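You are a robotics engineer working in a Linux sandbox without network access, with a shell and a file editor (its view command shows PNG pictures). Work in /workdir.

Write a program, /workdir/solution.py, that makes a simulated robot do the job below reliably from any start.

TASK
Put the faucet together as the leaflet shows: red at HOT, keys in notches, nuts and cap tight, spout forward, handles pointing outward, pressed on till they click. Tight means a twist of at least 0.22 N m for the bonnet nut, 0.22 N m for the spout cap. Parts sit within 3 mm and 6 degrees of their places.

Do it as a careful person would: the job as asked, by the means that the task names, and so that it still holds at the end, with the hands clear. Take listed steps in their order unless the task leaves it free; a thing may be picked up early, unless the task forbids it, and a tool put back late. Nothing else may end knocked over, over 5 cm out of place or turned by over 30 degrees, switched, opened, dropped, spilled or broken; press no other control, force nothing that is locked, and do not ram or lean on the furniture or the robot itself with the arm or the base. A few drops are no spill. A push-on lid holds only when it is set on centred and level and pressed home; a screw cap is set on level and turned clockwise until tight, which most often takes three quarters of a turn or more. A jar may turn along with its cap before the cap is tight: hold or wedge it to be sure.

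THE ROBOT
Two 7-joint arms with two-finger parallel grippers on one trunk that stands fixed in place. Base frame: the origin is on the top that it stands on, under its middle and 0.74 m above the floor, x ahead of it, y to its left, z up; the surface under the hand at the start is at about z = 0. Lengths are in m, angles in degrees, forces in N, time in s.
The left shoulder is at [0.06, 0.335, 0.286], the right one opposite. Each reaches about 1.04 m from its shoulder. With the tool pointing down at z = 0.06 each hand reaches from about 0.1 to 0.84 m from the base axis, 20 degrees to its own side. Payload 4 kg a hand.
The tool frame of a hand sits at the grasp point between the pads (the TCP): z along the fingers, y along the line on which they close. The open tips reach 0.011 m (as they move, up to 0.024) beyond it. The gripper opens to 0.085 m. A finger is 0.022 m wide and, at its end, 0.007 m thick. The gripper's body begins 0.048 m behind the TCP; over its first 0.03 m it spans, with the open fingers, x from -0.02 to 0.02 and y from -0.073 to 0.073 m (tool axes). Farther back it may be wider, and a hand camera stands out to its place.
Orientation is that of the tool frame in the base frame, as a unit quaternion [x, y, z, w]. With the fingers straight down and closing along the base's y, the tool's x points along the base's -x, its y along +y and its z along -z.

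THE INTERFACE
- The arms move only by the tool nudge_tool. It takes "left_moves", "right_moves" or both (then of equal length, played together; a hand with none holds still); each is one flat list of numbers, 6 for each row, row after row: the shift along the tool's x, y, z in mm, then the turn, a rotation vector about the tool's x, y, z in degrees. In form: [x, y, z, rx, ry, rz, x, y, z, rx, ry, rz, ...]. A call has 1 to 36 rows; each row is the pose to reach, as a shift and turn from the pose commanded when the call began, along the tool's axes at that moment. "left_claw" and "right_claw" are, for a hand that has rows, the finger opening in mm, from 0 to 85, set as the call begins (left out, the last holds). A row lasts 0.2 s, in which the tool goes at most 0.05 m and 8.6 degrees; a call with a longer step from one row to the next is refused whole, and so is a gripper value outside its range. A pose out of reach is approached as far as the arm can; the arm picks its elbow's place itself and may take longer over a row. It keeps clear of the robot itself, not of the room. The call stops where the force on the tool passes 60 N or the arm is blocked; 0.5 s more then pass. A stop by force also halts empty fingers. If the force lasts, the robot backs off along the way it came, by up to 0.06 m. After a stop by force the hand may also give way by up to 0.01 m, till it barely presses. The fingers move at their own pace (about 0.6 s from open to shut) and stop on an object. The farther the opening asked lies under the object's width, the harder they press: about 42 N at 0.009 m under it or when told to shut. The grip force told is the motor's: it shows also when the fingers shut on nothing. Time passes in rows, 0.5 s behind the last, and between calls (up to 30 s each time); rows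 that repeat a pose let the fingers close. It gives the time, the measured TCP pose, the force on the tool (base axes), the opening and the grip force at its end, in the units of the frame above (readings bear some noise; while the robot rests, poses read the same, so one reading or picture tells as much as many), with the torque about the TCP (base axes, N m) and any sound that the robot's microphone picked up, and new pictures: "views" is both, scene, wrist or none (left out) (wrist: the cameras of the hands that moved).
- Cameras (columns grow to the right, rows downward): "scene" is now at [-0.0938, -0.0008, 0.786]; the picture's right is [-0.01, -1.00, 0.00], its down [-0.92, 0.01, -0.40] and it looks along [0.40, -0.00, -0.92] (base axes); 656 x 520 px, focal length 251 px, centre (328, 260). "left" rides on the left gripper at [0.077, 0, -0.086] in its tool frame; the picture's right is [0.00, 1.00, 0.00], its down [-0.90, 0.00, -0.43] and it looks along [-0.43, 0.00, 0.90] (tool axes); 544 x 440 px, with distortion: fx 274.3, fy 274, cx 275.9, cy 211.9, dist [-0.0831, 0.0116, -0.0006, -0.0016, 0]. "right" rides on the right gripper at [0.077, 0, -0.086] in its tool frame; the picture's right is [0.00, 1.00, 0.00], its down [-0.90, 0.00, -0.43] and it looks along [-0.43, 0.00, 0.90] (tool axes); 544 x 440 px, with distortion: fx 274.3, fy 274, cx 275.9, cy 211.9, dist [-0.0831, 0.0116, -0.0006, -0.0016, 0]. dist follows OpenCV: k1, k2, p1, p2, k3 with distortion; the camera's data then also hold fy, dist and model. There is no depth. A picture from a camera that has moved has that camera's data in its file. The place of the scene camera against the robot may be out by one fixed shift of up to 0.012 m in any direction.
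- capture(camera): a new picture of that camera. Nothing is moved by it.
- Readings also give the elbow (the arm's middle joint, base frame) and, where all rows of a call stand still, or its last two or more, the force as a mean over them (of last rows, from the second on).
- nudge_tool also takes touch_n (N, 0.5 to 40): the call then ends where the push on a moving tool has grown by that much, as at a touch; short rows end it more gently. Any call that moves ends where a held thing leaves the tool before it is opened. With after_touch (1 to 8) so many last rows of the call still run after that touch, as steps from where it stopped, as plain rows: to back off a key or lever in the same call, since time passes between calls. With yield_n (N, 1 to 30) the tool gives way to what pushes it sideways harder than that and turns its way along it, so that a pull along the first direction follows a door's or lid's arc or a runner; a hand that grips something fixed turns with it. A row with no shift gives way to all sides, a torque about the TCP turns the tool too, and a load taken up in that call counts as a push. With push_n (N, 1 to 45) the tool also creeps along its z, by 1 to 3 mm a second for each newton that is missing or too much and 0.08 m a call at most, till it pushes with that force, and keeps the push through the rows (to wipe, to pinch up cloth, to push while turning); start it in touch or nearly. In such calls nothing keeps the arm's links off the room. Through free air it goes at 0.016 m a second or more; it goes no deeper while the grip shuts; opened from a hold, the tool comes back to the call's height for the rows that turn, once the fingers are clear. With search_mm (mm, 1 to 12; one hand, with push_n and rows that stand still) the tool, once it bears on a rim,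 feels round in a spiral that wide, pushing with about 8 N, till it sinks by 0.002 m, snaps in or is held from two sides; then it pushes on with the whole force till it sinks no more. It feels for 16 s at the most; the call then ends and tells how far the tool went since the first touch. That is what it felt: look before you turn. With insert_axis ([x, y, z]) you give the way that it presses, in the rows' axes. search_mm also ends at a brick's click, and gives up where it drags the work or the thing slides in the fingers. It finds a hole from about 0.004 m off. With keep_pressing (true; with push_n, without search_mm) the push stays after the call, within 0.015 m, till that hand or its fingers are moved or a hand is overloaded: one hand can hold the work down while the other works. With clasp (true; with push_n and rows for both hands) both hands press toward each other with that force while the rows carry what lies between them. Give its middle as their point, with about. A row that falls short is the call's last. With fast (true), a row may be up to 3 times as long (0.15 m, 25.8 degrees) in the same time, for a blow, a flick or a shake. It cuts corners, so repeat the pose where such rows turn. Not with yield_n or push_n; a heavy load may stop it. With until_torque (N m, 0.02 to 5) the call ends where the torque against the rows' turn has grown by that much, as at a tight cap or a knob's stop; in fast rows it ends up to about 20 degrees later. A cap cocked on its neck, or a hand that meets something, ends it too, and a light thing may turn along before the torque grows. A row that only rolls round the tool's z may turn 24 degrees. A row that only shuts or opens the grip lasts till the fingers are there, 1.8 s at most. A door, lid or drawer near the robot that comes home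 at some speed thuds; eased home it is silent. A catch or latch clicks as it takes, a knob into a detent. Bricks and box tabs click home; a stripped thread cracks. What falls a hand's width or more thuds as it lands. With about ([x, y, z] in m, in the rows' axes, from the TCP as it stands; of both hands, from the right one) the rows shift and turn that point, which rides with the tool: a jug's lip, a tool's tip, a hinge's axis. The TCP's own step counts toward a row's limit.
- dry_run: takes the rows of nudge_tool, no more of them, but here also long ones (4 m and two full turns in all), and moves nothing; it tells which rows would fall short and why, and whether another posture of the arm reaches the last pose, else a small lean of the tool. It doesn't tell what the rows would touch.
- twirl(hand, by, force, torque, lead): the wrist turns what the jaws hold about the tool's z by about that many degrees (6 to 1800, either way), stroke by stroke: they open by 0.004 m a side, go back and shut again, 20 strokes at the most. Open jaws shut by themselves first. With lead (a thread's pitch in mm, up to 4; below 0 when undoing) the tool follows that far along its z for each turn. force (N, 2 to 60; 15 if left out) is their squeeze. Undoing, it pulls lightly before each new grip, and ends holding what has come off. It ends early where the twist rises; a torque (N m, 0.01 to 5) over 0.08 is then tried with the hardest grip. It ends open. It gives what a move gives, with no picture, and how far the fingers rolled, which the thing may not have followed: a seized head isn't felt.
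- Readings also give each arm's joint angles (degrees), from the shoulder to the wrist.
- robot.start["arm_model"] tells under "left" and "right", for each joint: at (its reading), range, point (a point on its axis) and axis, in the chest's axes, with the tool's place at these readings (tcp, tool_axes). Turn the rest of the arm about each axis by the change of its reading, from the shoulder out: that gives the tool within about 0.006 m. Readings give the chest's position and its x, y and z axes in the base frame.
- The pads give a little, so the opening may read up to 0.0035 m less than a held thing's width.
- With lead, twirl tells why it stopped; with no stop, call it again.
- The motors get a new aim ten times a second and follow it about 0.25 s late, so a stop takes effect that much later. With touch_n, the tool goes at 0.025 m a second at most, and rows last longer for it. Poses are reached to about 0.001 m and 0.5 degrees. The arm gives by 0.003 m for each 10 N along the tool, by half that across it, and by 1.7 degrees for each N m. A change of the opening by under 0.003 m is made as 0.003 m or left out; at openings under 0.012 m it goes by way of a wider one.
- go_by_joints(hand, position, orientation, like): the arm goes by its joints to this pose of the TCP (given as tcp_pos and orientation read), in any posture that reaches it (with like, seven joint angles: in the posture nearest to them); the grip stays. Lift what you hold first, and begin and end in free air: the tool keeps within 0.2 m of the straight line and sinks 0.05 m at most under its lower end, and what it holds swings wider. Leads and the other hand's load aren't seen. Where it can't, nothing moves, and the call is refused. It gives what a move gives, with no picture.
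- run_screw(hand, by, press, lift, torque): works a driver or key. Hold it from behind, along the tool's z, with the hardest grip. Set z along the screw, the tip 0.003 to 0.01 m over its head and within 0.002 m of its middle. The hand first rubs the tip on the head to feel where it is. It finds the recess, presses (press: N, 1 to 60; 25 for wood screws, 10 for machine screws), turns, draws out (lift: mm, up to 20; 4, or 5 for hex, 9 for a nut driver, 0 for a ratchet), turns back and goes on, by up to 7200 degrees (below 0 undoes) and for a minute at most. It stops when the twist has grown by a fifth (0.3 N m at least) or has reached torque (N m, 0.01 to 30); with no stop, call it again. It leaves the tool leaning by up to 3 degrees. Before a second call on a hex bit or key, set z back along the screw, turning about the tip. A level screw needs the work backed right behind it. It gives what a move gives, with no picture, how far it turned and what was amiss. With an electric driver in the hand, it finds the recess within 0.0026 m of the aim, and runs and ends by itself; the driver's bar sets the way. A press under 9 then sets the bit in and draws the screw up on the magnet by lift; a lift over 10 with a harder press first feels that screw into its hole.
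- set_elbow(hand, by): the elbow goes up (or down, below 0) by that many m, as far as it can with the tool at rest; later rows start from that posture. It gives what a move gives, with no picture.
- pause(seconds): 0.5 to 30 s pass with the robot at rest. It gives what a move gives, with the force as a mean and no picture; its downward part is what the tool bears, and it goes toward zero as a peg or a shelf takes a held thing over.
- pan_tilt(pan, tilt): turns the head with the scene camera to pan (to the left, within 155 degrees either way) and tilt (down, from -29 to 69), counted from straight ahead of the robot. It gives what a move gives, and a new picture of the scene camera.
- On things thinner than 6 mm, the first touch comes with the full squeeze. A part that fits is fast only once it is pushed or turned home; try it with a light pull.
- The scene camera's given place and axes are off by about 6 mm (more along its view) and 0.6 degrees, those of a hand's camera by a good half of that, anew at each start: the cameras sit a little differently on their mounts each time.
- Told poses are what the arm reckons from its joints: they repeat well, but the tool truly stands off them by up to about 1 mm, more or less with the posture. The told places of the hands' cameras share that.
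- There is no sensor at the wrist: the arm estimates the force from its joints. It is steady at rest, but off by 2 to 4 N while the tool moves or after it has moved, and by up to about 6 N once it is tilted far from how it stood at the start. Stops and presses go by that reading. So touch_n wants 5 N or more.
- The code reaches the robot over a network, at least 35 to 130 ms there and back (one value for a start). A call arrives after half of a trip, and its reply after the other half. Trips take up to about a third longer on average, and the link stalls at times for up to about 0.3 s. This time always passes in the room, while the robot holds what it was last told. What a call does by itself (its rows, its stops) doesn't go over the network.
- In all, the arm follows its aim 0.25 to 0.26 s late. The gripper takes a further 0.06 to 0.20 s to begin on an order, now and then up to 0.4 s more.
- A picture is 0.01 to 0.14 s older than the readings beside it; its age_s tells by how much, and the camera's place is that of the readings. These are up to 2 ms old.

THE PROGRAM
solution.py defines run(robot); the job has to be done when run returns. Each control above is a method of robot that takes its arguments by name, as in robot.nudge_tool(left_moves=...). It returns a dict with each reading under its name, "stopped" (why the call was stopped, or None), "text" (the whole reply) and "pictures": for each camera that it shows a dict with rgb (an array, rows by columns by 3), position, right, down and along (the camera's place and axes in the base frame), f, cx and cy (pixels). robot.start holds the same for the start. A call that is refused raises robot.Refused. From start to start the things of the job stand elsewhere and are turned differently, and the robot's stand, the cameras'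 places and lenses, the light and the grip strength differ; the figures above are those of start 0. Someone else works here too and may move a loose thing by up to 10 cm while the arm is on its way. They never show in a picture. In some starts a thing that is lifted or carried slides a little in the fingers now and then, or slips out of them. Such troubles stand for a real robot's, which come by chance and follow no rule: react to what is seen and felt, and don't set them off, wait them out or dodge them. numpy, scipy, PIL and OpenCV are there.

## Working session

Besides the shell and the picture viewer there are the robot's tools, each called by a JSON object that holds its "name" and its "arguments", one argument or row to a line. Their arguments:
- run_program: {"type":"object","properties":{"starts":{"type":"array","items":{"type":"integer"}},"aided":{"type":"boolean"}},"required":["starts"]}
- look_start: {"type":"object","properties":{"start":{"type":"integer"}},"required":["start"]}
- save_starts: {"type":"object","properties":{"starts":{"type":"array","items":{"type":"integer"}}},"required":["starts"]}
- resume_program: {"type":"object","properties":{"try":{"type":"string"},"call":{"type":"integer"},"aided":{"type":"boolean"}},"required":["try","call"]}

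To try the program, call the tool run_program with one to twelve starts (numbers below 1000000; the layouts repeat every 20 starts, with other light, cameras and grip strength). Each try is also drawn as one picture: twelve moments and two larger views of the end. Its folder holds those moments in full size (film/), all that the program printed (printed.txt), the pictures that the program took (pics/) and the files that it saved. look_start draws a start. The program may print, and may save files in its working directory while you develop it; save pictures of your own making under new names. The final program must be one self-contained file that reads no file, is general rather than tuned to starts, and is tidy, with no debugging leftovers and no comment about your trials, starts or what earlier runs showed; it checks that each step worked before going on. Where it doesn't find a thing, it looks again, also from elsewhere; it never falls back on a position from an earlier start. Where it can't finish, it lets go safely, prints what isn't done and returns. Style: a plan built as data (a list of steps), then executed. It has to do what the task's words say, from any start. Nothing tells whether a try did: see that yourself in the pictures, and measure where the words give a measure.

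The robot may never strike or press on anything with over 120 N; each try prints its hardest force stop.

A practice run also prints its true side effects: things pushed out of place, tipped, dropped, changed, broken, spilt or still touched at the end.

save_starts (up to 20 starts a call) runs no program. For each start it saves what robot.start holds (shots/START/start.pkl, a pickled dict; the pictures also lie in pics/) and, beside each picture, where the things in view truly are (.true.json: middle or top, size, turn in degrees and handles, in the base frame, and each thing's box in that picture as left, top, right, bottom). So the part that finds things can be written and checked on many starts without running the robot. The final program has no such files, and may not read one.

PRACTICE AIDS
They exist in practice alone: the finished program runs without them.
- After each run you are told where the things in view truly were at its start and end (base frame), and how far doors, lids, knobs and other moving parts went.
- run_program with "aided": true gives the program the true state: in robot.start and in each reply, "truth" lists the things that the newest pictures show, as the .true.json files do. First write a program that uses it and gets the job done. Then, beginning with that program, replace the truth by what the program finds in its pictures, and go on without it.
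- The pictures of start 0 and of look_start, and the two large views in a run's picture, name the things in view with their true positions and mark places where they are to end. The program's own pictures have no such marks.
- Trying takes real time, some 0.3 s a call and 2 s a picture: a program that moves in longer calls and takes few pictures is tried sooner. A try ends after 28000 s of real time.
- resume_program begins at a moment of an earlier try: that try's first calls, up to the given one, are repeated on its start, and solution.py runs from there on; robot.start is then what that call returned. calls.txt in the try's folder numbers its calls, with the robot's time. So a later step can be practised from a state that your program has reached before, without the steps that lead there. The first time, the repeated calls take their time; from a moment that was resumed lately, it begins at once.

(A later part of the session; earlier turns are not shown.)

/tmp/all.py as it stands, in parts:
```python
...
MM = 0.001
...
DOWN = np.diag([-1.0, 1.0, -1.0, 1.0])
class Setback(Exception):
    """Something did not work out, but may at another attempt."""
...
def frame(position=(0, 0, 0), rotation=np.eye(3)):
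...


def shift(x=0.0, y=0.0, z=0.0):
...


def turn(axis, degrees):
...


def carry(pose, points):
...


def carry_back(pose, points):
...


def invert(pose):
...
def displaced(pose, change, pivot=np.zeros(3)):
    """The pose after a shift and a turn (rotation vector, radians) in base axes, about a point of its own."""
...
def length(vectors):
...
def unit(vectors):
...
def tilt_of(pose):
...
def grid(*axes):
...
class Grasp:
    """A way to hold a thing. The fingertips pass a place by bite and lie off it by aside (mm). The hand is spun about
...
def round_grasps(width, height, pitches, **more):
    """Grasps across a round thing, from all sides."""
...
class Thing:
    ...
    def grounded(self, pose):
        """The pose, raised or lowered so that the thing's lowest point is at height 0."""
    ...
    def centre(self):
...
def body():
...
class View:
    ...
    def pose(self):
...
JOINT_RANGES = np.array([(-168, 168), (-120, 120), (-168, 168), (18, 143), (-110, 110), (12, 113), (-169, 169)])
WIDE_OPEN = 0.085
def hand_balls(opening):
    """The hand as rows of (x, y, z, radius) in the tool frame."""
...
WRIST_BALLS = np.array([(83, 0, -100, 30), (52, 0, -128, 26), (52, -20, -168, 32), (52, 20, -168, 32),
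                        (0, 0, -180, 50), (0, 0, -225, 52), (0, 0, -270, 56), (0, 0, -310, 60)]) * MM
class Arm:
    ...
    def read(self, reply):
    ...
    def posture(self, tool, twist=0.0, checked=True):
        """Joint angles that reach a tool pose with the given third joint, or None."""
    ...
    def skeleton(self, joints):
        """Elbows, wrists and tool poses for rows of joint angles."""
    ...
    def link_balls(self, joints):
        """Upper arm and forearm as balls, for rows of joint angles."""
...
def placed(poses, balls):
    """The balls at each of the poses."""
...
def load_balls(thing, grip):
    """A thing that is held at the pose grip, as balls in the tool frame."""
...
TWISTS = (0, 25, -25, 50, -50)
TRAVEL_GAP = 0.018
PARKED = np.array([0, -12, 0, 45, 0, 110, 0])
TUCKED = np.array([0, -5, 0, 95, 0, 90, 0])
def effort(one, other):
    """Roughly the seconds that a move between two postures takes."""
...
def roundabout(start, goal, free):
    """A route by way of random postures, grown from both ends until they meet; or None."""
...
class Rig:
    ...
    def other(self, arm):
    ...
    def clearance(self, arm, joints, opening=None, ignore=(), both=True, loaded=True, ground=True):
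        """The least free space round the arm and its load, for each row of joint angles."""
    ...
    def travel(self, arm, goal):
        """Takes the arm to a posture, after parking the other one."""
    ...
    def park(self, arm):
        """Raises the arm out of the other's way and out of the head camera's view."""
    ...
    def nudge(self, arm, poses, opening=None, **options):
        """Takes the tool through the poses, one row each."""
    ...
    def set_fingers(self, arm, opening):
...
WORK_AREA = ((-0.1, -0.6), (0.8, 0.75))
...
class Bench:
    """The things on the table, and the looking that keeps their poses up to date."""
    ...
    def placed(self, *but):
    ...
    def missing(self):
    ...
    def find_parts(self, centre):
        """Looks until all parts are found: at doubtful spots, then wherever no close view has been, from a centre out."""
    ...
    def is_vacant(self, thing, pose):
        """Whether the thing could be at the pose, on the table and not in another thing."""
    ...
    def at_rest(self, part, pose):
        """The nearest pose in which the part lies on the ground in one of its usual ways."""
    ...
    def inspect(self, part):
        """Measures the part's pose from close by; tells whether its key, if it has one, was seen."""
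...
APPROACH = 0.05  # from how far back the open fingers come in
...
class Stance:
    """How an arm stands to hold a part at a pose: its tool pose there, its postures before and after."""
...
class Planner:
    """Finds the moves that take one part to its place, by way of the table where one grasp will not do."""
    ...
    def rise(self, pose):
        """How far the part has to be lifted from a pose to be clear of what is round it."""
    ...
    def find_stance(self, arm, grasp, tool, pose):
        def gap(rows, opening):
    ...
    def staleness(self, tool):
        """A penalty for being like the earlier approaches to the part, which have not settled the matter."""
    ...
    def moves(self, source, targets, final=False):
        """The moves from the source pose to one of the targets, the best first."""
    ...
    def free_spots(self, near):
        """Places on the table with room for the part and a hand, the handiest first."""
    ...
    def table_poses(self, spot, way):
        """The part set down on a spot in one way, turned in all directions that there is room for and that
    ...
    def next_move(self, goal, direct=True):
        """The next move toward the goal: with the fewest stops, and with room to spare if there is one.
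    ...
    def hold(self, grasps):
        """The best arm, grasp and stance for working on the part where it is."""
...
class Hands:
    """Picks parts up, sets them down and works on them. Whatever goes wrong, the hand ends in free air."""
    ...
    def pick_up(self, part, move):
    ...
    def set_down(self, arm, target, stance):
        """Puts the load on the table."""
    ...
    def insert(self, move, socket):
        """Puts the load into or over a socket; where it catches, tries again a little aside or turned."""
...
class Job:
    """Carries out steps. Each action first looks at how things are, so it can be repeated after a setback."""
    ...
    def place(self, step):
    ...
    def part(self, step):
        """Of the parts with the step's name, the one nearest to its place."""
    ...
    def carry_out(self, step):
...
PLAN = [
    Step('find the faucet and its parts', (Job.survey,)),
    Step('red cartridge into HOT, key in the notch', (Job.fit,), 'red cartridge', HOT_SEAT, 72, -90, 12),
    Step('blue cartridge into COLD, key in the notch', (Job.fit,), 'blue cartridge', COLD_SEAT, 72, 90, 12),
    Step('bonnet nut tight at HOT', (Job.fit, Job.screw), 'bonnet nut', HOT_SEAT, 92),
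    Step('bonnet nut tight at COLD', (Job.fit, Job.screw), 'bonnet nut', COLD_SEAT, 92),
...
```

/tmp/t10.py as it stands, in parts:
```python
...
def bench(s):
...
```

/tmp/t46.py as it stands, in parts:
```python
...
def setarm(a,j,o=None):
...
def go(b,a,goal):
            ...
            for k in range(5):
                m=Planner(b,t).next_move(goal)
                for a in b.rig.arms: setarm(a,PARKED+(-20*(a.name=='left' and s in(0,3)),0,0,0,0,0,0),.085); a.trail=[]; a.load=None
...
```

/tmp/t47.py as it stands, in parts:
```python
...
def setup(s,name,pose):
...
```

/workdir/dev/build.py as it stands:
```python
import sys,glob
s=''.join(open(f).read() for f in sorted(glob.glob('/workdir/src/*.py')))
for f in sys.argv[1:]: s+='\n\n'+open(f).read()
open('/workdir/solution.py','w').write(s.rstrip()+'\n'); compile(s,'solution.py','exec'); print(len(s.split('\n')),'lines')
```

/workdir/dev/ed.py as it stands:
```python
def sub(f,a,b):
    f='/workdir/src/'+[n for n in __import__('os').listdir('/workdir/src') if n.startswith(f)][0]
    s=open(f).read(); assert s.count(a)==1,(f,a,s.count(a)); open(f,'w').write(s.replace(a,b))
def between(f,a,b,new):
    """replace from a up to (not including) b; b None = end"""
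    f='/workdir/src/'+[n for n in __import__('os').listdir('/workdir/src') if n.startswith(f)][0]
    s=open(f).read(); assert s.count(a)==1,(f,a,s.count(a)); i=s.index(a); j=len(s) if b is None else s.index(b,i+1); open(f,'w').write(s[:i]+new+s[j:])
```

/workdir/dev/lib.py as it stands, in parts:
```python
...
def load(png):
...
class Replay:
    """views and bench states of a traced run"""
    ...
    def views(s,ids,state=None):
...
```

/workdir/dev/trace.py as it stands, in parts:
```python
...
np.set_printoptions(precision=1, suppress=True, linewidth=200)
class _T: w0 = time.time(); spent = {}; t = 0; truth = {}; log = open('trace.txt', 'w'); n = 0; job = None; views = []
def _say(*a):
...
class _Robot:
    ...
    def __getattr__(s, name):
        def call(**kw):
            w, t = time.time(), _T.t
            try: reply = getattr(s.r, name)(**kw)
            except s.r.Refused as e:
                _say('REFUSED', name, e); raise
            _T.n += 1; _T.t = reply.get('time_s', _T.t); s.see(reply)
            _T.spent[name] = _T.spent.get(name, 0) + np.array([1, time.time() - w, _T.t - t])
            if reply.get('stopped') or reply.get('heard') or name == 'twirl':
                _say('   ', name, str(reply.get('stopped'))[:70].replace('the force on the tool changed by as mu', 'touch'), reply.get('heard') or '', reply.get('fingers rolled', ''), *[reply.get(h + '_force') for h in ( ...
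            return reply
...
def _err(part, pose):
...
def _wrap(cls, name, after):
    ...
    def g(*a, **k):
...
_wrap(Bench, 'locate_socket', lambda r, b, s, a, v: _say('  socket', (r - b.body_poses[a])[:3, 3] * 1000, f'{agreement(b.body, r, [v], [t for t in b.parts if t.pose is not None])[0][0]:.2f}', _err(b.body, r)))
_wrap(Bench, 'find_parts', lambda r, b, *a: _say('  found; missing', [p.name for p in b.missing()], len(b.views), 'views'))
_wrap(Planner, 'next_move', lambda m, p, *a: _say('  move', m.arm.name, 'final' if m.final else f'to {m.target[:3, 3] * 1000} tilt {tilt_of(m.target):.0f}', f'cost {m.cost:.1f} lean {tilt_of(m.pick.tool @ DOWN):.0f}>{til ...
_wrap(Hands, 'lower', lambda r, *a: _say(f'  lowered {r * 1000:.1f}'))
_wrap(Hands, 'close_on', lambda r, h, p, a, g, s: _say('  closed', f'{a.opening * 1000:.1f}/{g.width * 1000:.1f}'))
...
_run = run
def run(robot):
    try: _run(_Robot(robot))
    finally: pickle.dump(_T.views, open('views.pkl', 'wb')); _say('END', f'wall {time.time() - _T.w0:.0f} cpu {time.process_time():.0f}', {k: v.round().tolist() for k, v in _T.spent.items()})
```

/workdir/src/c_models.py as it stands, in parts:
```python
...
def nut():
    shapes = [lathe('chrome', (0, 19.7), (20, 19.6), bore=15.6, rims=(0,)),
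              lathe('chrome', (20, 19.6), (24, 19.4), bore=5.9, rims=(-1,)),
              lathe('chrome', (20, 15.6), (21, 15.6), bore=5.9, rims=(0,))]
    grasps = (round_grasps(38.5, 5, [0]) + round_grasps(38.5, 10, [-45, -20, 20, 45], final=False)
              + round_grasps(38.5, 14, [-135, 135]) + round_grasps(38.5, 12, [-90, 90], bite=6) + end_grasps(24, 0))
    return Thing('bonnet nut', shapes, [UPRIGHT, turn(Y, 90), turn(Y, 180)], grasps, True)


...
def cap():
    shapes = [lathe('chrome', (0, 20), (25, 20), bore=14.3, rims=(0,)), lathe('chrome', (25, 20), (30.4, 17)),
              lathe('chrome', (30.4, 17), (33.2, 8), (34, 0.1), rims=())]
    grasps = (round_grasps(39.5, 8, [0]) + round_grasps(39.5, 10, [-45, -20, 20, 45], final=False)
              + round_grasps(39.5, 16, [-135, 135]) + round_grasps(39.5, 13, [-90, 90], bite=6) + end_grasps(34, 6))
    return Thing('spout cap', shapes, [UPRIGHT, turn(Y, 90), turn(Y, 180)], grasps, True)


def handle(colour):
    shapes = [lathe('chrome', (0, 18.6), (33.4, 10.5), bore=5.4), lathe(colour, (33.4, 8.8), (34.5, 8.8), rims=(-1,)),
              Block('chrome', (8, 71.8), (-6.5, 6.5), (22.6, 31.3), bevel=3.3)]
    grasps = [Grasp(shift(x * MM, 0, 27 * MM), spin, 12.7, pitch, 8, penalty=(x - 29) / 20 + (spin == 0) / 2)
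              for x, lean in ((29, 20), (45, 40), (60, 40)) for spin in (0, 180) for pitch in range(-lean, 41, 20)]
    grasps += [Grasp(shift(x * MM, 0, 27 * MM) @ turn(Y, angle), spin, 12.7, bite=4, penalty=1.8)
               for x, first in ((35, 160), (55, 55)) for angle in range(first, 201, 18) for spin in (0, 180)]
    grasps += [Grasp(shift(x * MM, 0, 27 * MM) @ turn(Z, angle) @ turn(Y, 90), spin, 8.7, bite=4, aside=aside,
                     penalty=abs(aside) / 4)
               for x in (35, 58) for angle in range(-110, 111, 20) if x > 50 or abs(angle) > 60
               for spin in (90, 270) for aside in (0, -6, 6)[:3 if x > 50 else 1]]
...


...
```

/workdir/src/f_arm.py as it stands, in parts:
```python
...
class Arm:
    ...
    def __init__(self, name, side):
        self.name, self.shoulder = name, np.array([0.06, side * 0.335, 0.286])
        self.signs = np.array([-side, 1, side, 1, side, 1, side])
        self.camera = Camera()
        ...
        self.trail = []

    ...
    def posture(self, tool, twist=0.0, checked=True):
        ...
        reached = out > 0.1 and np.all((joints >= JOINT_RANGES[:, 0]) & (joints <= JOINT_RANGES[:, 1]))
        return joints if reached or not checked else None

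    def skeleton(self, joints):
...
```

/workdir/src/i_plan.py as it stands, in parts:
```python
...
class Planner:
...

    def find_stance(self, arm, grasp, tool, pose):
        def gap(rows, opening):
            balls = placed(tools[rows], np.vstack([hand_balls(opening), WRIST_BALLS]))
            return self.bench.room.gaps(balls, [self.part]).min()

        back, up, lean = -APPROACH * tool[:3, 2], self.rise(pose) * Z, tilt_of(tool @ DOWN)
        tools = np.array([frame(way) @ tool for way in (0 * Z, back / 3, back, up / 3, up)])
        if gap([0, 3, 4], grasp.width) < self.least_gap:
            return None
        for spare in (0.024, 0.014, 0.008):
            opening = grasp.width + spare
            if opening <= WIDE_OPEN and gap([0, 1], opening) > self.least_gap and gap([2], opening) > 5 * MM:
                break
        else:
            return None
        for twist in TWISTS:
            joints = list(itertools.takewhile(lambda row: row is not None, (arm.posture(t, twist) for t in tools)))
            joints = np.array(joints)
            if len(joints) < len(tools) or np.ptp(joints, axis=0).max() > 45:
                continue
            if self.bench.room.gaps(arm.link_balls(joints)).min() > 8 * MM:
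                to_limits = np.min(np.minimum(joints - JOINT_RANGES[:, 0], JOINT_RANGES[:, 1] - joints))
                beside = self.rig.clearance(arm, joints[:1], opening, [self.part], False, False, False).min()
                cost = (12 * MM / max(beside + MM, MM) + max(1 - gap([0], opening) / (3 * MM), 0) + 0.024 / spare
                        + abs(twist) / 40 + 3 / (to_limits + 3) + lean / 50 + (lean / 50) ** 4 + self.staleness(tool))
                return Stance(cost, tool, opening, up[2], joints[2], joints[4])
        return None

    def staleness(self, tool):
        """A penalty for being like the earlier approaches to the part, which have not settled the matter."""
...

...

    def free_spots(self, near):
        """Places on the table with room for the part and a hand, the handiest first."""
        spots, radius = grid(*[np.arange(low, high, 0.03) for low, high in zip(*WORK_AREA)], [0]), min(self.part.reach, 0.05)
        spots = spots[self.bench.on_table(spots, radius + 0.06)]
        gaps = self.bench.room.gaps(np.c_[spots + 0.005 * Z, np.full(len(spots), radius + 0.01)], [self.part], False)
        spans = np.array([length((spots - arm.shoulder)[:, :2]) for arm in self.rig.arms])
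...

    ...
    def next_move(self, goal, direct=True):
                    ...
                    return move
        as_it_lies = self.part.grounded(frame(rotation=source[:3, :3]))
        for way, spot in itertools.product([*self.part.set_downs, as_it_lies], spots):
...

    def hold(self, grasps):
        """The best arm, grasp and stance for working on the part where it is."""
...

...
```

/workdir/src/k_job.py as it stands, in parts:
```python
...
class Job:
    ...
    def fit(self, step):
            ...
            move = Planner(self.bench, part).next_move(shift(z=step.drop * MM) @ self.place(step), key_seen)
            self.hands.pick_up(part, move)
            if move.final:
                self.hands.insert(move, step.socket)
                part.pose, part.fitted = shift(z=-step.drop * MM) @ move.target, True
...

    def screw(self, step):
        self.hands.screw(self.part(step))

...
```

```bash
cd /workdir && cat > /tmp/e4.py <<'EOF'
exec(open('/workdir/dev/ed.py').read())
between('c',"    grasps += [Grasp(shift(x * MM, 0, 27 * MM) @ turn(Y, angle)","    grasps += [Grasp(shift(x * MM, 0, 27 * MM) @ turn(Z, angle)",'''    round_tip = [(55, 4), (75, 4), (95, 4), (115, 4), (133, -3), (146, -1), (160, 1.5), (180, 4), (200, 1.5)]
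    grasps += [Grasp(shift(x * MM, 0, 27 * MM) @ turn(Y, angle), spin, 12.7, bite=bite, penalty=2.8 - bite / 4)
               for x in (35, 55) for angle, bite in round_tip if x > 50 or angle > 150 for spin in (0, 180)]
    grasps += [grasp for grasp in round_grasps(35.5, 8, [-90, 90], bite=3, penalty=2) if grasp.tool[0, 2] > -0.6]
''')
between('i',"        as_it_lies = self.part.grounded","    def hold(",'''        return self.move_aside(spots)

    def move_aside(self, spots):
        """A move that leaves the part on one of the spots, as upright as can be; or None."""
        as_it_lies = self.part.grounded(frame(rotation=self.part.pose[:3, :3]))
        for way, spot in itertools.product([*self.part.set_downs, as_it_lies], spots):
            for move in self.moves(self.part.pose, self.table_poses(spot, way)):
                return move
        return None

''')
sub('i',"""        Where no whole way can be foreseen, a move that leaves the part as upright as can be on a free spot.\"\"\"""","""        Where no whole way can be foreseen, any move to a free spot; None if no hand can get at the part.\"\"\"""")
sub('i',"""    def free_spots(self, near):
        \"\"\"Places on the table with room for the part and a hand, the handiest first.\"\"\"
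        spots, radius = grid(*[np.arange(low, high, 0.03) for low, high in zip(*WORK_AREA)], [0]), min(self.part.reach, 0.05)
""","""    def free_spots(self, near):
        \"\"\"Places on the table with room for the part and a hand, the handiest first.\"\"\"
        spots = grid(*[np.arange(low, high, 0.03) for low, high in zip(*WORK_AREA)], [0])
        radius = min(self.part.reach, 0.05)
""")
sub('k',"""            self.hands.pick_up(part, move)
            if move.final:
""","""            if move is None:
                self.make_room(part)
                continue
            self.hands.pick_up(part, move)
            if move.final:
""")
sub('k',"""    def screw(self, step):""",'''    def make_room(self, part):
        """Takes away the loose part that is nearest to one that no hand can get at."""
        def distance(other):
            return other.distance(carry_back(other.pose, part.centre[None]))[0]

        others = [other for other in self.bench.placed(part) if other.grasps and not other.fitted]
        if others and distance(other := min(others, key=distance)) < 0.1:
            self.bench.inspect(other)
            planner = Planner(self.bench, other)
            spots = planner.free_spots(self.bench.body.centre * (1, 1, 0))
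            move = planner.move_aside([spot for spot in spots if length(spot - part.centre) > other.reach + 0.1])
            if move:
                self.hands.pick_up(other, move)
                self.hands.set_down(move.arm, move.target, move.place)
                return
        raise Setback(f'no hand can get at the {part.name}')

    def screw(self, step):''')
EOF
python3 /tmp/e4.py; sed -i 's/m=Planner(b,t).next_move(goal)$/m=Planner(b,t).next_move(goal)\n                if m is None: raise Setback("no pick")/' /tmp/t46.py
(timeout 570 python3 /tmp/t46.py 3 450 > /tmp/o1.txt 2>&1 & timeout 570 python3 /tmp/t46.py 4 450 > /tmp/o2.txt 2>&1; wait); cat /tmp/o1.txt /tmp/o2.txt
```

```text
FAIL 12 spout cap [-50.  39.  69.] tilt 176 R10>90  route 17
FAIL 19 blue cartridge [-345.  297.   10.] tilt 90 R6>90  route 14
FAIL 10 spout [-23. 429.  24.] tilt 91  route 8
FAIL 11 blue handle [-66.  35.  58.] tilt 82  no pick 1
FAIL 9 red cartridge [-107.   85.   10.] tilt 90 L6>90  route 13
FAIL 9 red handle [ -9. 145.  68.] tilt 177  no pick 1
100 cases 6 fails
FAIL 14 bearing ring [-300.  377.   22.] tilt 90  route 8
FAIL 14 red handle [ 27. 365.  25.] tilt 177 L10>102  route 7
FAIL 7 spout [ 36. 116.  72.] tilt 40  no pick 2
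100 cases 3 fails
```

```bash
cd /workdir && cat > /tmp/t50.py <<'EOF'
import sys; sys.path.insert(0,'/tmp')
from t47 import *
F=sum([pickle.load(open(f'/tmp/fails{k}.pkl','rb')) for k in sys.argv[1:]],[])
def why(b,a,j):
    j=j[None]; loc=[hand_balls(a.opening),WRIST_BALLS]+([load_balls(a.load,a.grip)] if a.load else [])
    balls=np.concatenate([placed(a.skeleton(j)[2],np.vstack(loc)),a.link_balls(j)],1)[0]
    out=[(th.name,round(g.min()*1000),int(g.argmin())) for th in b.placed() if (g:=th.distance(carry_back(th.pose,balls[:,:3]))-balls[:,3]).min()<.03]
    return j[0].round(),round(b.rig.clearance(a,j)[0]*1000,1),round(b.rig.clearance(a,j,both=False)[0]*1000,1),out
for s,name,pose in F:
    b,t,goal=setup(s,name,pose)
    try:
        for k in range(5):
            m=Planner(b,t).next_move(goal)
            if m is None: break
            for a in b.rig.arms: setarm(a,PARKED+(-20*(a.name=='left' and s in(0,3)),0,0,0,0,0,0),.085); a.trail=[]; a.load=None
            a=m.arm; a.opening=m.pick.opening; G=m.pick.backed_off; go(b,a,G)
            a.load,a.grip=t,invert(m.grasp.tool); t.pose=None; setarm(a,m.pick.lifted,m.grasp.width); G=m.place.lifted; go(b,a,G); a.load=None
            t.pose=b.at_rest(t,m.target); t.stops.append(m.target)
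            if m.final: break
    except Setback: print(s,name,k,a.name,a.load is not None,'\n  ',why(b,a,a.joints),'\n  ',why(b,a,G))
EOF
python3 /tmp/t50.py 3 4
```

```text
12 spout cap 1 left False 
   (array([  0., -12.,   0.,  45.,   0., 110.,   0.]), np.float64(50.0), np.float64(50.0), []) 
   (array([-89.,  59., -25.,  80.,  48.,  89.,  20.]), np.float64(30.5), np.float64(30.5), [])
19 blue cartridge 1 right False 
   (array([  0., -12.,   0.,  45.,   0., 110.,   0.]), np.float64(40.8), np.float64(40.8), []) 
   (array([ 98.,  58.,   0.,  78., -35.,  78., -34.]), np.float64(10.3), np.float64(10.9), [('robot', 15, 69)])
10 spout 0 left True 
   (array([ -6.,  39.,   0., 103.,  -9.,  66.,  61.]), np.float64(21.3), np.float64(21.3), [('red handle', 21, 135)]) 
   (array([-87.,  68., -25.,  77.,  58., 101., -83.]), np.float64(26.1), np.float64(26.1), [])
9 red cartridge 1 left False 
   (array([  0., -12.,   0.,  45.,   0., 110.,   0.]), np.float64(50.0), np.float64(50.0), []) 
   (array([-98.,  58.,   0.,  78.,  35.,  78.,  34.]), np.float64(10.3), np.float64(10.9), [('robot', 15, 69)])
14 bearing ring 0 left False 
   (array([  0., -12.,   0.,  45.,   0., 110.,   0.]), np.float64(50.0), np.float64(50.0), []) 
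   (array([-135.,   43.,    0.,  122.,   20.,   58.,   39.]), np.float64(26.5), np.float64(26.5), [])
14 red handle 1 left False 
   (array([  0., -12.,   0.,  45.,   0., 110.,   0.]), np.float64(50.0), np.float64(50.0), []) 
   (array([-92.,  61., -25.,  66.,  48., 100.,  26.]), np.float64(24.5), np.float64(24.5), [('robot', 28, 66), ('spout', 28, 52)])
```

```bash
cd /workdir && cat > /tmp/e5.py <<'EOF'
exec(open('/workdir/dev/ed.py').read())
sub('f',"""        return joints if reached or not checked else None
""","""        before_mast = -self.side * joints[0] < np.interp(joints[1], (35, 55), (100, 80))
        return joints if reached and before_mast or not checked else None
""")
sub('f',"self.name, self.shoulder = name, np.array([0.06, side * 0.335, 0.286])","self.name, self.side, self.shoulder = name, side, np.array([0.06, side * 0.335, 0.286])")
sub('i',"""        if gap([0, 3, 4], grasp.width) < self.least_gap:
            return None
""","""        if gap([0, 3, 4], grasp.width) < self.least_gap or self.staleness(tool) > 5:
            return None
""")
EOF
python3 /tmp/e5.py; python3 /tmp/t50.py 3 4; (timeout 570 python3 /tmp/t46.py 5 400 > /tmp/o1.txt 2>&1 & timeout 570 python3 /tmp/t46.py 6 400 > /tmp/o2.txt 2>&1; wait); cat /tmp/o1.txt /tmp/o2.txt
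```

```text
FAIL 13 bonnet nut [ 68. 186.  12.] tilt 180  no pick 1
FAIL 5 spout [ 14. 166.  55.] tilt 113  no pick 1
90 cases 2 fails
FAIL 8 spout cap [-153.  281.   26.] tilt 180 L8>90  route 12
FAIL 17 bonnet nut [ 90. 145.  12.] tilt 180  no pick 1
100 cases 2 fails
```

```bash
cd /workdir && python3 - <<'EOF'
exec(open('/workdir/dev/ed.py').read())
sub('c',"round_grasps(38.5, 14, [-135, 135])","round_grasps(38.5, 14, [-135, 135, 180])")
sub('c',"round_grasps(39.5, 16, [-135, 135])","round_grasps(39.5, 16, [-135, 135, 180])")
EOF
python3 /tmp/t50.py 5 6;  python3 /tmp/t48.py 5 6
```

```text
8 spout cap 1 left False 
   (array([  0., -12.,   0.,  45.,   0., 110.,   0.]), np.float64(50.0), np.float64(50.0), []) 
   (array([-78.,  57., -25.,  89.,  45.,  87.,  32.]), np.float64(15.1), np.float64(15.1), [('spout', 15, 56)])
0 13 bonnet nut 180 L18(0,0)>180 L9(45,45)>90 L9(47,45)>0 L3(0,0)  7Traceback (most recent call last):
  File "/tmp/t48.py", line 9, in <module>
    o+=f'{m.arm.name[0].upper()}{m.cost:.0f}({tilt_of(m.pick.tool@DOWN):.0f},{tilt_of(m.place.tool@DOWN):.0f})'+(' ' if m.final else f'>{tilt_of(m.target):.0f} '); t.pose=b.at_rest(t,m.target); t.stops.append(m.target)
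          ^^^^^
AttributeError: 'NoneType' object has no attribute 'arm'
```

```bash
cd /workdir && python3 - <<'EOF'
exec(open('/workdir/dev/ed.py').read())
between('g',"    def route(self, arm, goal):","    def travel(",'''    def route(self, arm, goal):
        """Postures that lead from the present one to the goal with room to spare, or None."""
        def detours(joints):
            tool = arm.skeleton(joints[None])[2][0]
            raised = [arm.posture(shift(z=rise) @ tool, joints[2]) for rise in (0.06, 0.15)]
            heading = arm.side * max(arm.side * (joints[0] + joints[2]), -65)
            tucked = TUCKED + np.r_[heading, np.zeros(5), np.clip(joints[6], -165, 165)]
            return [[]] + [[via] for via in raised if via is not None] + [[tucked]]

        def free(one, other):
            key = (*one, *other)
            if key not in gaps:
                gaps[key] = self.clearance(arm, np.linspace(one, other, 3 + int(np.abs(other - one).max() / 2.5))).min()
            return gaps[key] >= needed

        start = arm.posture(arm.tool, arm.joints[2], checked=False)
        start += np.round((arm.joints - start) / 360) * 360
        ends, gaps = self.clearance(arm, np.array([start, goal])), {}
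        ways_out = detours(start) + [arm.trail[:-1 - back:-1] for back in range(1, len(arm.trail) + 1)]
        routes = [[start, *first, *second, goal] for first in ways_out for second in detours(goal)]
        routes.sort(key=lambda route: sum(effort(a, b) + 0.5 for a, b in zip(route, route[1:])))
        for wanted in (TRAVEL_GAP, TRAVEL_GAP / 2):
            needed = min(wanted, ends[0] - 2 * MM, max(ends[1] - 2 * MM, 3 * MM))
            route = next((route for route in routes if all(map(free, route, route[1:]))), None)
            if route or ends[1] > needed and (route := roundabout(start, goal, free)):
                return route
        return None

''')
EOF
python3 /tmp/t50.py 5 6; cat > /tmp/t51.py <<'EOF'
exec(open('/workdir/dev/lib.py').read())
# replay of searches after slips, with looks replaced by the recorded ones
def err(R,ids,p):
    n={'red handle':'hot handle','blue handle':'cold handle','diverter':'diverter valve'}.get(p.name,p.name)
    T=[t for i in ids for t in R.S[i]['truth'].get(n,[])]; t=min(T,key=lambda t:length(p.centre-t['centre'])); return ((p.centre-t['centre'])*1000).round(1),round(tilt_of(p.pose)),t['tilt']
og=Bench.rummage
def rm(s,part,spot,views):
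    t=time.time(); r=og(s,part,spot,views); print('    rummage',part.name,(spot*1000).round(),round(r[0],2),round(tilt_of(r[1])),s.is_vacant(part,r[1]),round(time.time()-t),flush=True); return r
Bench.rummage=rm
for run,i in (('016_start16',127),('016_start0',29),('016_start9',25),('016_start9',45),('016_start12',176),('016_start12',182),('016_start14',20),('016_start14',96),('016_start6',92)):
    R=Replay(run); n=next(j for j in range(i+1,len(R.S)) if R.S[j]['cam']=='scene' or j>i+8); V=R.views(list(range(i,n)),i+2); b=R.b; b.views=V[:3]; rest=V[3:]
    b.look=lambda *a:[rest.pop(0)] if rest else []
    M=b.missing(); low=carry(V[1].pose,.33*Z); t0=time.time(); print(run,i,[p.name for p in M])
    b.find_parts(low*(1,1,0)); print('  ',[err(R,range(i,n),p) if p.pose is not None else None for p in M],len(V)-len(rest),'views',round(time.time()-t0),flush=True)
EOF
timeout 550 python3 /tmp/t51.py
```

```text
8 spout cap 1 left False 
   (array([  0., -12.,   0.,  45.,   0., 110.,   0.]), np.float64(50.0), np.float64(50.0), []) 
   (array([-78.,  57., -25.,  89.,  45.,  87.,  32.]), np.float64(15.1), np.float64(15.1), [('spout', 15, 56)])
016_start16 127 ['blue handle']
    rummage blue handle [509. 443.  24.] 0.56 102 True 13
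   [(array([-1.3,  0.5, -1. ]), 102, 102)] 3 views 19
016_start0 29 ['bonnet nut']
   [(array([ 0.2,  1.1, -5. ]), 0, 165)] 3 views 1
016_start9 25 ['red cartridge']
   [(array([-2.8, -2. , -0.8]), 0, 0)] 3 views 2
016_start9 45 ['bonnet nut']
   [(array([0., 1., 0.]), 0, 0)] 3 views 1
016_start12 176 ['blue handle']
   [(array([ 1.1, -1.2,  0.3]), 0, 0)] 3 views 2
016_start12 182 ['blue handle']
   [(array([ 1.1, -1.3,  0.3]), 0, 0)] 3 views 2
016_start14 20 ['blue cartridge']
   [(array([-0.1,  0.6,  0.7]), 90, 90)] 3 views 4
016_start14 96 ['red handle']
   [(array([0.6, 0.4, 0.2]), 0, 0)] 3 views 2
016_start6 92 ['red handle']
   [(array([-0.1, -0.1,  0.3]), 0, 0)] 3 views 2
```

```bash
cd /workdir && cat > /tmp/t52.py <<'EOF'
import sys; sys.argv=['x','6']
exec(open('/tmp/t50.py').read().replace("    except Setback: print(","    except Setback:\n      for via in (TUCKED+(-65,0,0,0,0,0,32),a.posture(shift(z=.15)@a.skeleton(G[None])[2][0],G[2]),a.posture(shift(z=.06)@a.skeleton(G[None])[2][0],G[2])):\n        for u,v in ((a.joints,via),(via,G)):\n          if via is None: continue\n          p=np.linspace(u,v,30); g=b.rig.clearance(a,p); print(why(b,a,p[g.argmin()]))\n      print("))
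EOF
python3 /tmp/t52.py
```

```text
(array([  0., -12.,   0.,  45.,   0., 110.,   0.]), np.float64(50.0), np.float64(50.0), [])
(array([-77.,  50., -22.,  90.,  41.,  87.,  32.]), np.float64(-14.7), np.float64(-14.7), [('spout', -15, 55)])
(array([-78.,  42., -25.,  85.,  40., 100.,  44.]), np.float64(26.2), np.float64(45.4), [])
(array([-78.,  51., -25.,  88.,  43.,  92.,  37.]), np.float64(-9.6), np.float64(-9.6), [('robot', 25, 69), ('spout', -10, 52)])
(array([-75.,  48., -24.,  87.,  41.,  92.,  36.]), np.float64(-10.1), np.float64(-10.1), [('robot', 28, 69), ('spout', -10, 55)])
(array([-78.,  53., -25.,  89.,  44.,  90.,  35.]), np.float64(-6.9), np.float64(-6.9), [('robot', 30, 69), ('spout', -7, 55)])
8 spout cap 1 left False 
   (array([  0., -12.,   0.,  45.,   0., 110.,   0.]), np.float64(50.0), np.float64(50.0), []) 
   (array([-78.,  57., -25.,  89.,  45.,  87.,  32.]), np.float64(15.1), np.float64(15.1), [('spout', 15, 56)])
```

```bash
cd /workdir && python3 - <<'EOF'
exec(open('/workdir/dev/ed.py').read())
between('i',"    def find_stance(","    def staleness(",'''    def find_stance(self, arm, grasp, tool, pose):
        def gap(opening, way, shares):
            tools = np.array([frame(share * way) @ tool for share in shares])
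            return self.bench.room.gaps(placed(tools, np.vstack([hand_balls(opening), WRIST_BALLS])), [self.part]).min()

        back, up, lean = -APPROACH * tool[:3, 2], self.rise(pose) * Z, tilt_of(tool @ DOWN)
        if gap(grasp.width, up, (0, 0.25, 0.5, 0.75, 1)) < self.least_gap or self.staleness(tool) > 5:
            return None
        for spare in (0.024, 0.014, 0.008):
            opening = grasp.width + spare
            tightest = gap(opening, back, (0, 0.25, 0.6))
            if opening <= WIDE_OPEN and tightest > self.least_gap and gap(opening, back, [1]) > 5 * MM:
                break
        else:
            return None
        for twist in TWISTS:
            postures = (arm.posture(frame(way) @ tool, twist) for way in (0 * Z, back, up))
            joints = np.array(list(itertools.takewhile(lambda row: row is not None, postures)))
            if len(joints) < 3 or np.ptp(joints, axis=0).max() > 45:
                continue
            if self.bench.room.gaps(arm.link_balls(joints)).min() > 8 * MM:
                to_limits = np.min(np.minimum(joints - JOINT_RANGES[:, 0], JOINT_RANGES[:, 1] - joints))
                beside = self.rig.clearance(arm, joints[:1], opening, [self.part], False, False, False).min()
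                cost = (12 * MM / max(beside + MM, MM) + max(1 - tightest / (3 * MM), 0) + 0.024 / spare
                        + abs(twist) / 40 + 3 / (to_limits + 3) + lean / 50 + (lean / 50) ** 4 + self.staleness(tool))
                return Stance(cost, tool, opening, up[2], *joints[1:])
        return None

''')
s=open('/workdir/dev/trace.py').read()
s=s.replace("_wrap(Planner, 'next_move', lambda m, p, *a: _say('  move',","_wrap(Planner, 'next_move', lambda m, p, *a: _say('  move NONE') if m is None else _say('  move',")
s=s.replace("_wrap(Hands, 'lower'","""_wrap(Bench, 'rummage', lambda r, b, p, spot, views: _say('    rummage', p.name, *map(_v, views), spot * 1000, f'{r[0]:.2f}', _err(p, r[1])))
_wrap(Hands, 'lower'""")
s=s.replace("""            w, t = time.time(), _T.t
""","""            w, t = time.time(), _T.t
            if w - _T.w0 > _WALL: raise SystemExit('out of test time')
""").replace("class _T:","_WALL = globals().get('_WALL', 5000)\nclass _T:")
s=s.replace("""    try: _run(_Robot(robot))
""","""    try: _run(_Robot(robot))
    except SystemExit as e: _say(e); print(e)
""")
s=s.replace("_say('  found; missing', [p.name for p in b.missing()], len(b.views), 'views')","_say('  found; missing', [p.name for p in b.missing()], f'v{len(_T.views) - 1} cpu {time.process_time():.0f}')")
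open('/workdir/dev/trace.py','w').write(s)
EOF
cat > dev/drop.py <<'EOF'
# ---- development only: drops each part once on its way, to practise the recovery
_WALL = 3900
ATTEMPTS = 6
_insert = Hands.insert
_dropped = set()
def _drop_then_insert(h, move, socket):
    arm, rig = move.arm, h.rig
    if arm.load in _dropped: return _insert(h, move, socket)
    _dropped.add(arm.load)
    rnd = np.random.default_rng(int(abs(arm.tool[:3, 3].sum()) * 1e6))
    rig.park(rig.other(arm)); route = rig.route(arm, move.place.lifted)
    if route is None: raise Setback('no route for the drop')
    path = np.vstack([np.linspace(a, b, 20) for a, b in zip(route, route[1:])])
    tools = arm.skeleton(path)[2]; goal = path[int(rnd.uniform(0.05, 1) * (len(path) - 1))]
    for _ in range(30):
        k = int(rnd.uniform(0.05, 1) * (len(path) - 1)); tool = tools[k]
        lean = np.radians(rnd.uniform(10, 50)) * unit(np.r_[rnd.normal(size=2), 0])
        joints = arm.posture(displaced(tool, np.r_[0, 0, rnd.uniform(0, 0.03), lean]), path[k][2])
        if joints is not None and abs(joints - path[k]).max() < 70 and rig.clearance(arm, joints[None], 0.085)[0] > 0.015:
            goal = joints; break
    rig.travel(arm, goal); rig.set_fingers(arm, min(0.085, arm.opening + 0.04)); rig.nudge(arm, [arm.aim] * 3)
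    raise Setback(f'DROPPED {arm.load.name} from {arm.tool[:3, 3] * 1000}')
Hands.insert = _drop_then_insert
for _s in PLAN: _s.actions = tuple(a for a in _s.actions if a not in (Job.screw, Job.press, Job.aim))
def run(robot):
    job = Job(robot)
    for step in PLAN:
        if step.actions and not job.carry_out(step):
            print('FAILED', step.words); _say('FAILED', step.words)
            job.carry_out(PLAN[-1])
            for p in job.bench.missing(): p.pose = shift(2, 2, 0); p.fitted = True; job.done[p] = None
EOF
python3 dev/build.py dev/drop.py dev/trace.py && python3 /tmp/t15.py 0 1 3 7 && python3 /tmp/t22.py | head -30
```

```text
2143 lines
0 blu R3 | div R6 | spo R4 | spo R3 | blu R9>28 L5 | 5
1 blu R4 | div R4 | spo L9>90 L12>14 L3 | spo R3 | blu R10 | 9
3 blu L9>90 L10>0 R3 | div R4 | spo L3 | spo R3 | blu R4 | 12
7 div R4 | spo L4 | spo R3 | 3
spout False 3.7 [(0.46, 252, 282, 0), (0.45, 256, 287, 0), (0.41, 249, 277, 0), (0.23, 258, 292, 0)]
red handle False 3.8 [(0.65, 367, 141, 0), (0.52, 413, 122, 0), (0.48, 387, 115, 0), (0.45, 414, 158, 0)]
blue handle False 1.5 [(0.28, 204, 147, 0), (0.28, 197, 150, 0), (0.28, 165, 126, 0), (0.27, 168, 135, 0)]
red cartridge False 2.3 [(0.61, 166, -232, 0), (0.42, 190, 123, 0), (0.23, 392, 140, 0), (0.17, 394, 211, 0)]
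blue cartridge False 1.2 [(0.61, 190, 123, 0), (0.61, 190, 123, 0), (0.47, 166, -232, 0), (0.1, 337, 74, 0)]
spout cap False 1.0 [(0.68, 261, 49, 0), (0.39, 101, 140, 0), (0.22, 338, 137, 0), (0.16, 331, 296, 0)]
bonnet nut False 1.0 [(0.65, 323, 66, 0), (0.57, 377, 74, 0), (0.57, 259, 48, 0), (0.34, 101, 143, 0)]
bearing ring False 0.6 [(0.69, 169, -29, 0), (0.69, 169, -29, 0), (0.52, 169, -25, 0), (0.21, 80, -599, 0)]
diverter False 1.0 [(0.3, 328, 140, 0), (0.24, 379, 88, 0), (0.22, 109, 133, 0), (0.16, 365, 284, 0)]
spout True 8.7 [(0.55, 261, 302, 14), (0.54, 261, 302, 14), (0.5, 260, 295, 14), (0.46, 252, 282, 0)]
blue handle True 10.1 [(0.49, 100, 168, 101), (0.48, 101, 169, 101), (0.31, 226, 308, 0), (0.29, 228, 307, 0)]
diverter True 1.3 [(0.21, 99, 145, 90), (0.17, 84, 160, 90), (0.16, 92, 171, 90), (0.0, 225, 307, 0)]
diverter True 5.4 [(0.48, 61, 6, 82), (0.4, 56, 8, 90), (0.26, 65, 3, 90), (0.24, 64, 5, 90)]
['diverter'] 44.165928746 388
         7134708 function calls (7133714 primitive calls) in 42.060 seconds

   Ordered by: internal time
   List reduced from 313 to 12 due to restriction <12>

   ncalls  tottime  percall  cumtime  percall filename:lineno(function)
    10614    6.962    0.001    9.869    0.001 /tmp/all.py:487(project)
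    90146    3.705    0.000    8.231    0.000 /tmp/all.py:171(distance)
    54358    2.816    0.000    2.816    0.000 /tmp/all.py:50(carry_back)
      526    2.692    0.005   23.591    0.045 /tmp/all.py:676(agreement)
   210838    2.219    0.000    2.219    0.000 {method 'reduce' of 'numpy.ufunc' objects}
     5578    2.032    0.000    2.032    0.000 {remap}
   350677    1.851    0.000    1.851    0.000 {built-in method numpy._core._multiarray_umath.c_einsum}
   163280    1.843    0.000   15.153    0.000 {built-in method builtins.sum}
    19466    1.810    0.000   12.175    0.001 /tmp/all.py:266(hides)
     3657    1.458    0.000    6.157    0.002 /tmp/all.py:497(shows)
```

```bash
cd /workdir && wc -l src/*.py solution.py && cat dev/drop.py && ls runs | tail -12
```

```text
   103 src/a_head.py
   193 src/b_shapes.py
   130 src/c_models.py
   152 src/d_view.py
   223 src/e_match.py
   118 src/f_arm.py
   213 src/g_rig.py
   389 src/h_bench.py
   185 src/i_plan.py
   158 src/j_hands.py
   168 src/k_job.py
  2142 solution.py
  4174 total
# ---- development only: drops each part once on its way, to practise the recovery
_WALL = 3900
ATTEMPTS = 6
_insert = Hands.insert
_dropped = set()
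def _drop_then_insert(h, move, socket):
    arm, rig = move.arm, h.rig
    if arm.load in _dropped: return _insert(h, move, socket)
    _dropped.add(arm.load)
    rnd = np.random.default_rng(int(abs(arm.tool[:3, 3].sum()) * 1e6))
    rig.park(rig.other(arm)); route = rig.route(arm, move.place.lifted)
    if route is None: raise Setback('no route for the drop')
    path = np.vstack([np.linspace(a, b, 20) for a, b in zip(route, route[1:])])
    tools = arm.skeleton(path)[2]; goal = path[int(rnd.uniform(0.05, 1) * (len(path) - 1))]
    for _ in range(30):
        k = int(rnd.uniform(0.05, 1) * (len(path) - 1)); tool = tools[k]
        lean = np.radians(rnd.uniform(10, 50)) * unit(np.r_[rnd.normal(size=2), 0])
        joints = arm.posture(displaced(tool, np.r_[0, 0, rnd.uniform(0, 0.03), lean]), path[k][2])
        if joints is not None and abs(joints - path[k]).max() < 70 and rig.clearance(arm, joints[None], 0.085)[0] > 0.015:
            goal = joints; break
    rig.travel(arm, goal); rig.set_fingers(arm, min(0.085, arm.opening + 0.04)); rig.nudge(arm, [arm.aim] * 3)
    raise Setback(f'DROPPED {arm.load.name} from {arm.tool[:3, 3] * 1000}')
Hands.insert = _drop_then_insert
for _s in PLAN: _s.actions = tuple(a for a in _s.actions if a not in (Job.screw, Job.press, Job.aim))
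def run(robot):
    job = Job(robot)
    for step in PLAN:
        if step.actions and not job.carry_out(step):
            print('FAILED', step.words); _say('FAILED', step.words)
            job.carry_out(PLAN[-1])
            for p in job.bench.missing(): p.pose = shift(2, 2, 0); p.fitted = True; job.done[p] = None
014_start7
014_start8
015_start0
015_start1
016_start0
016_start12
016_start14
016_start16
016_start3
016_start4
016_start6
016_start9
```

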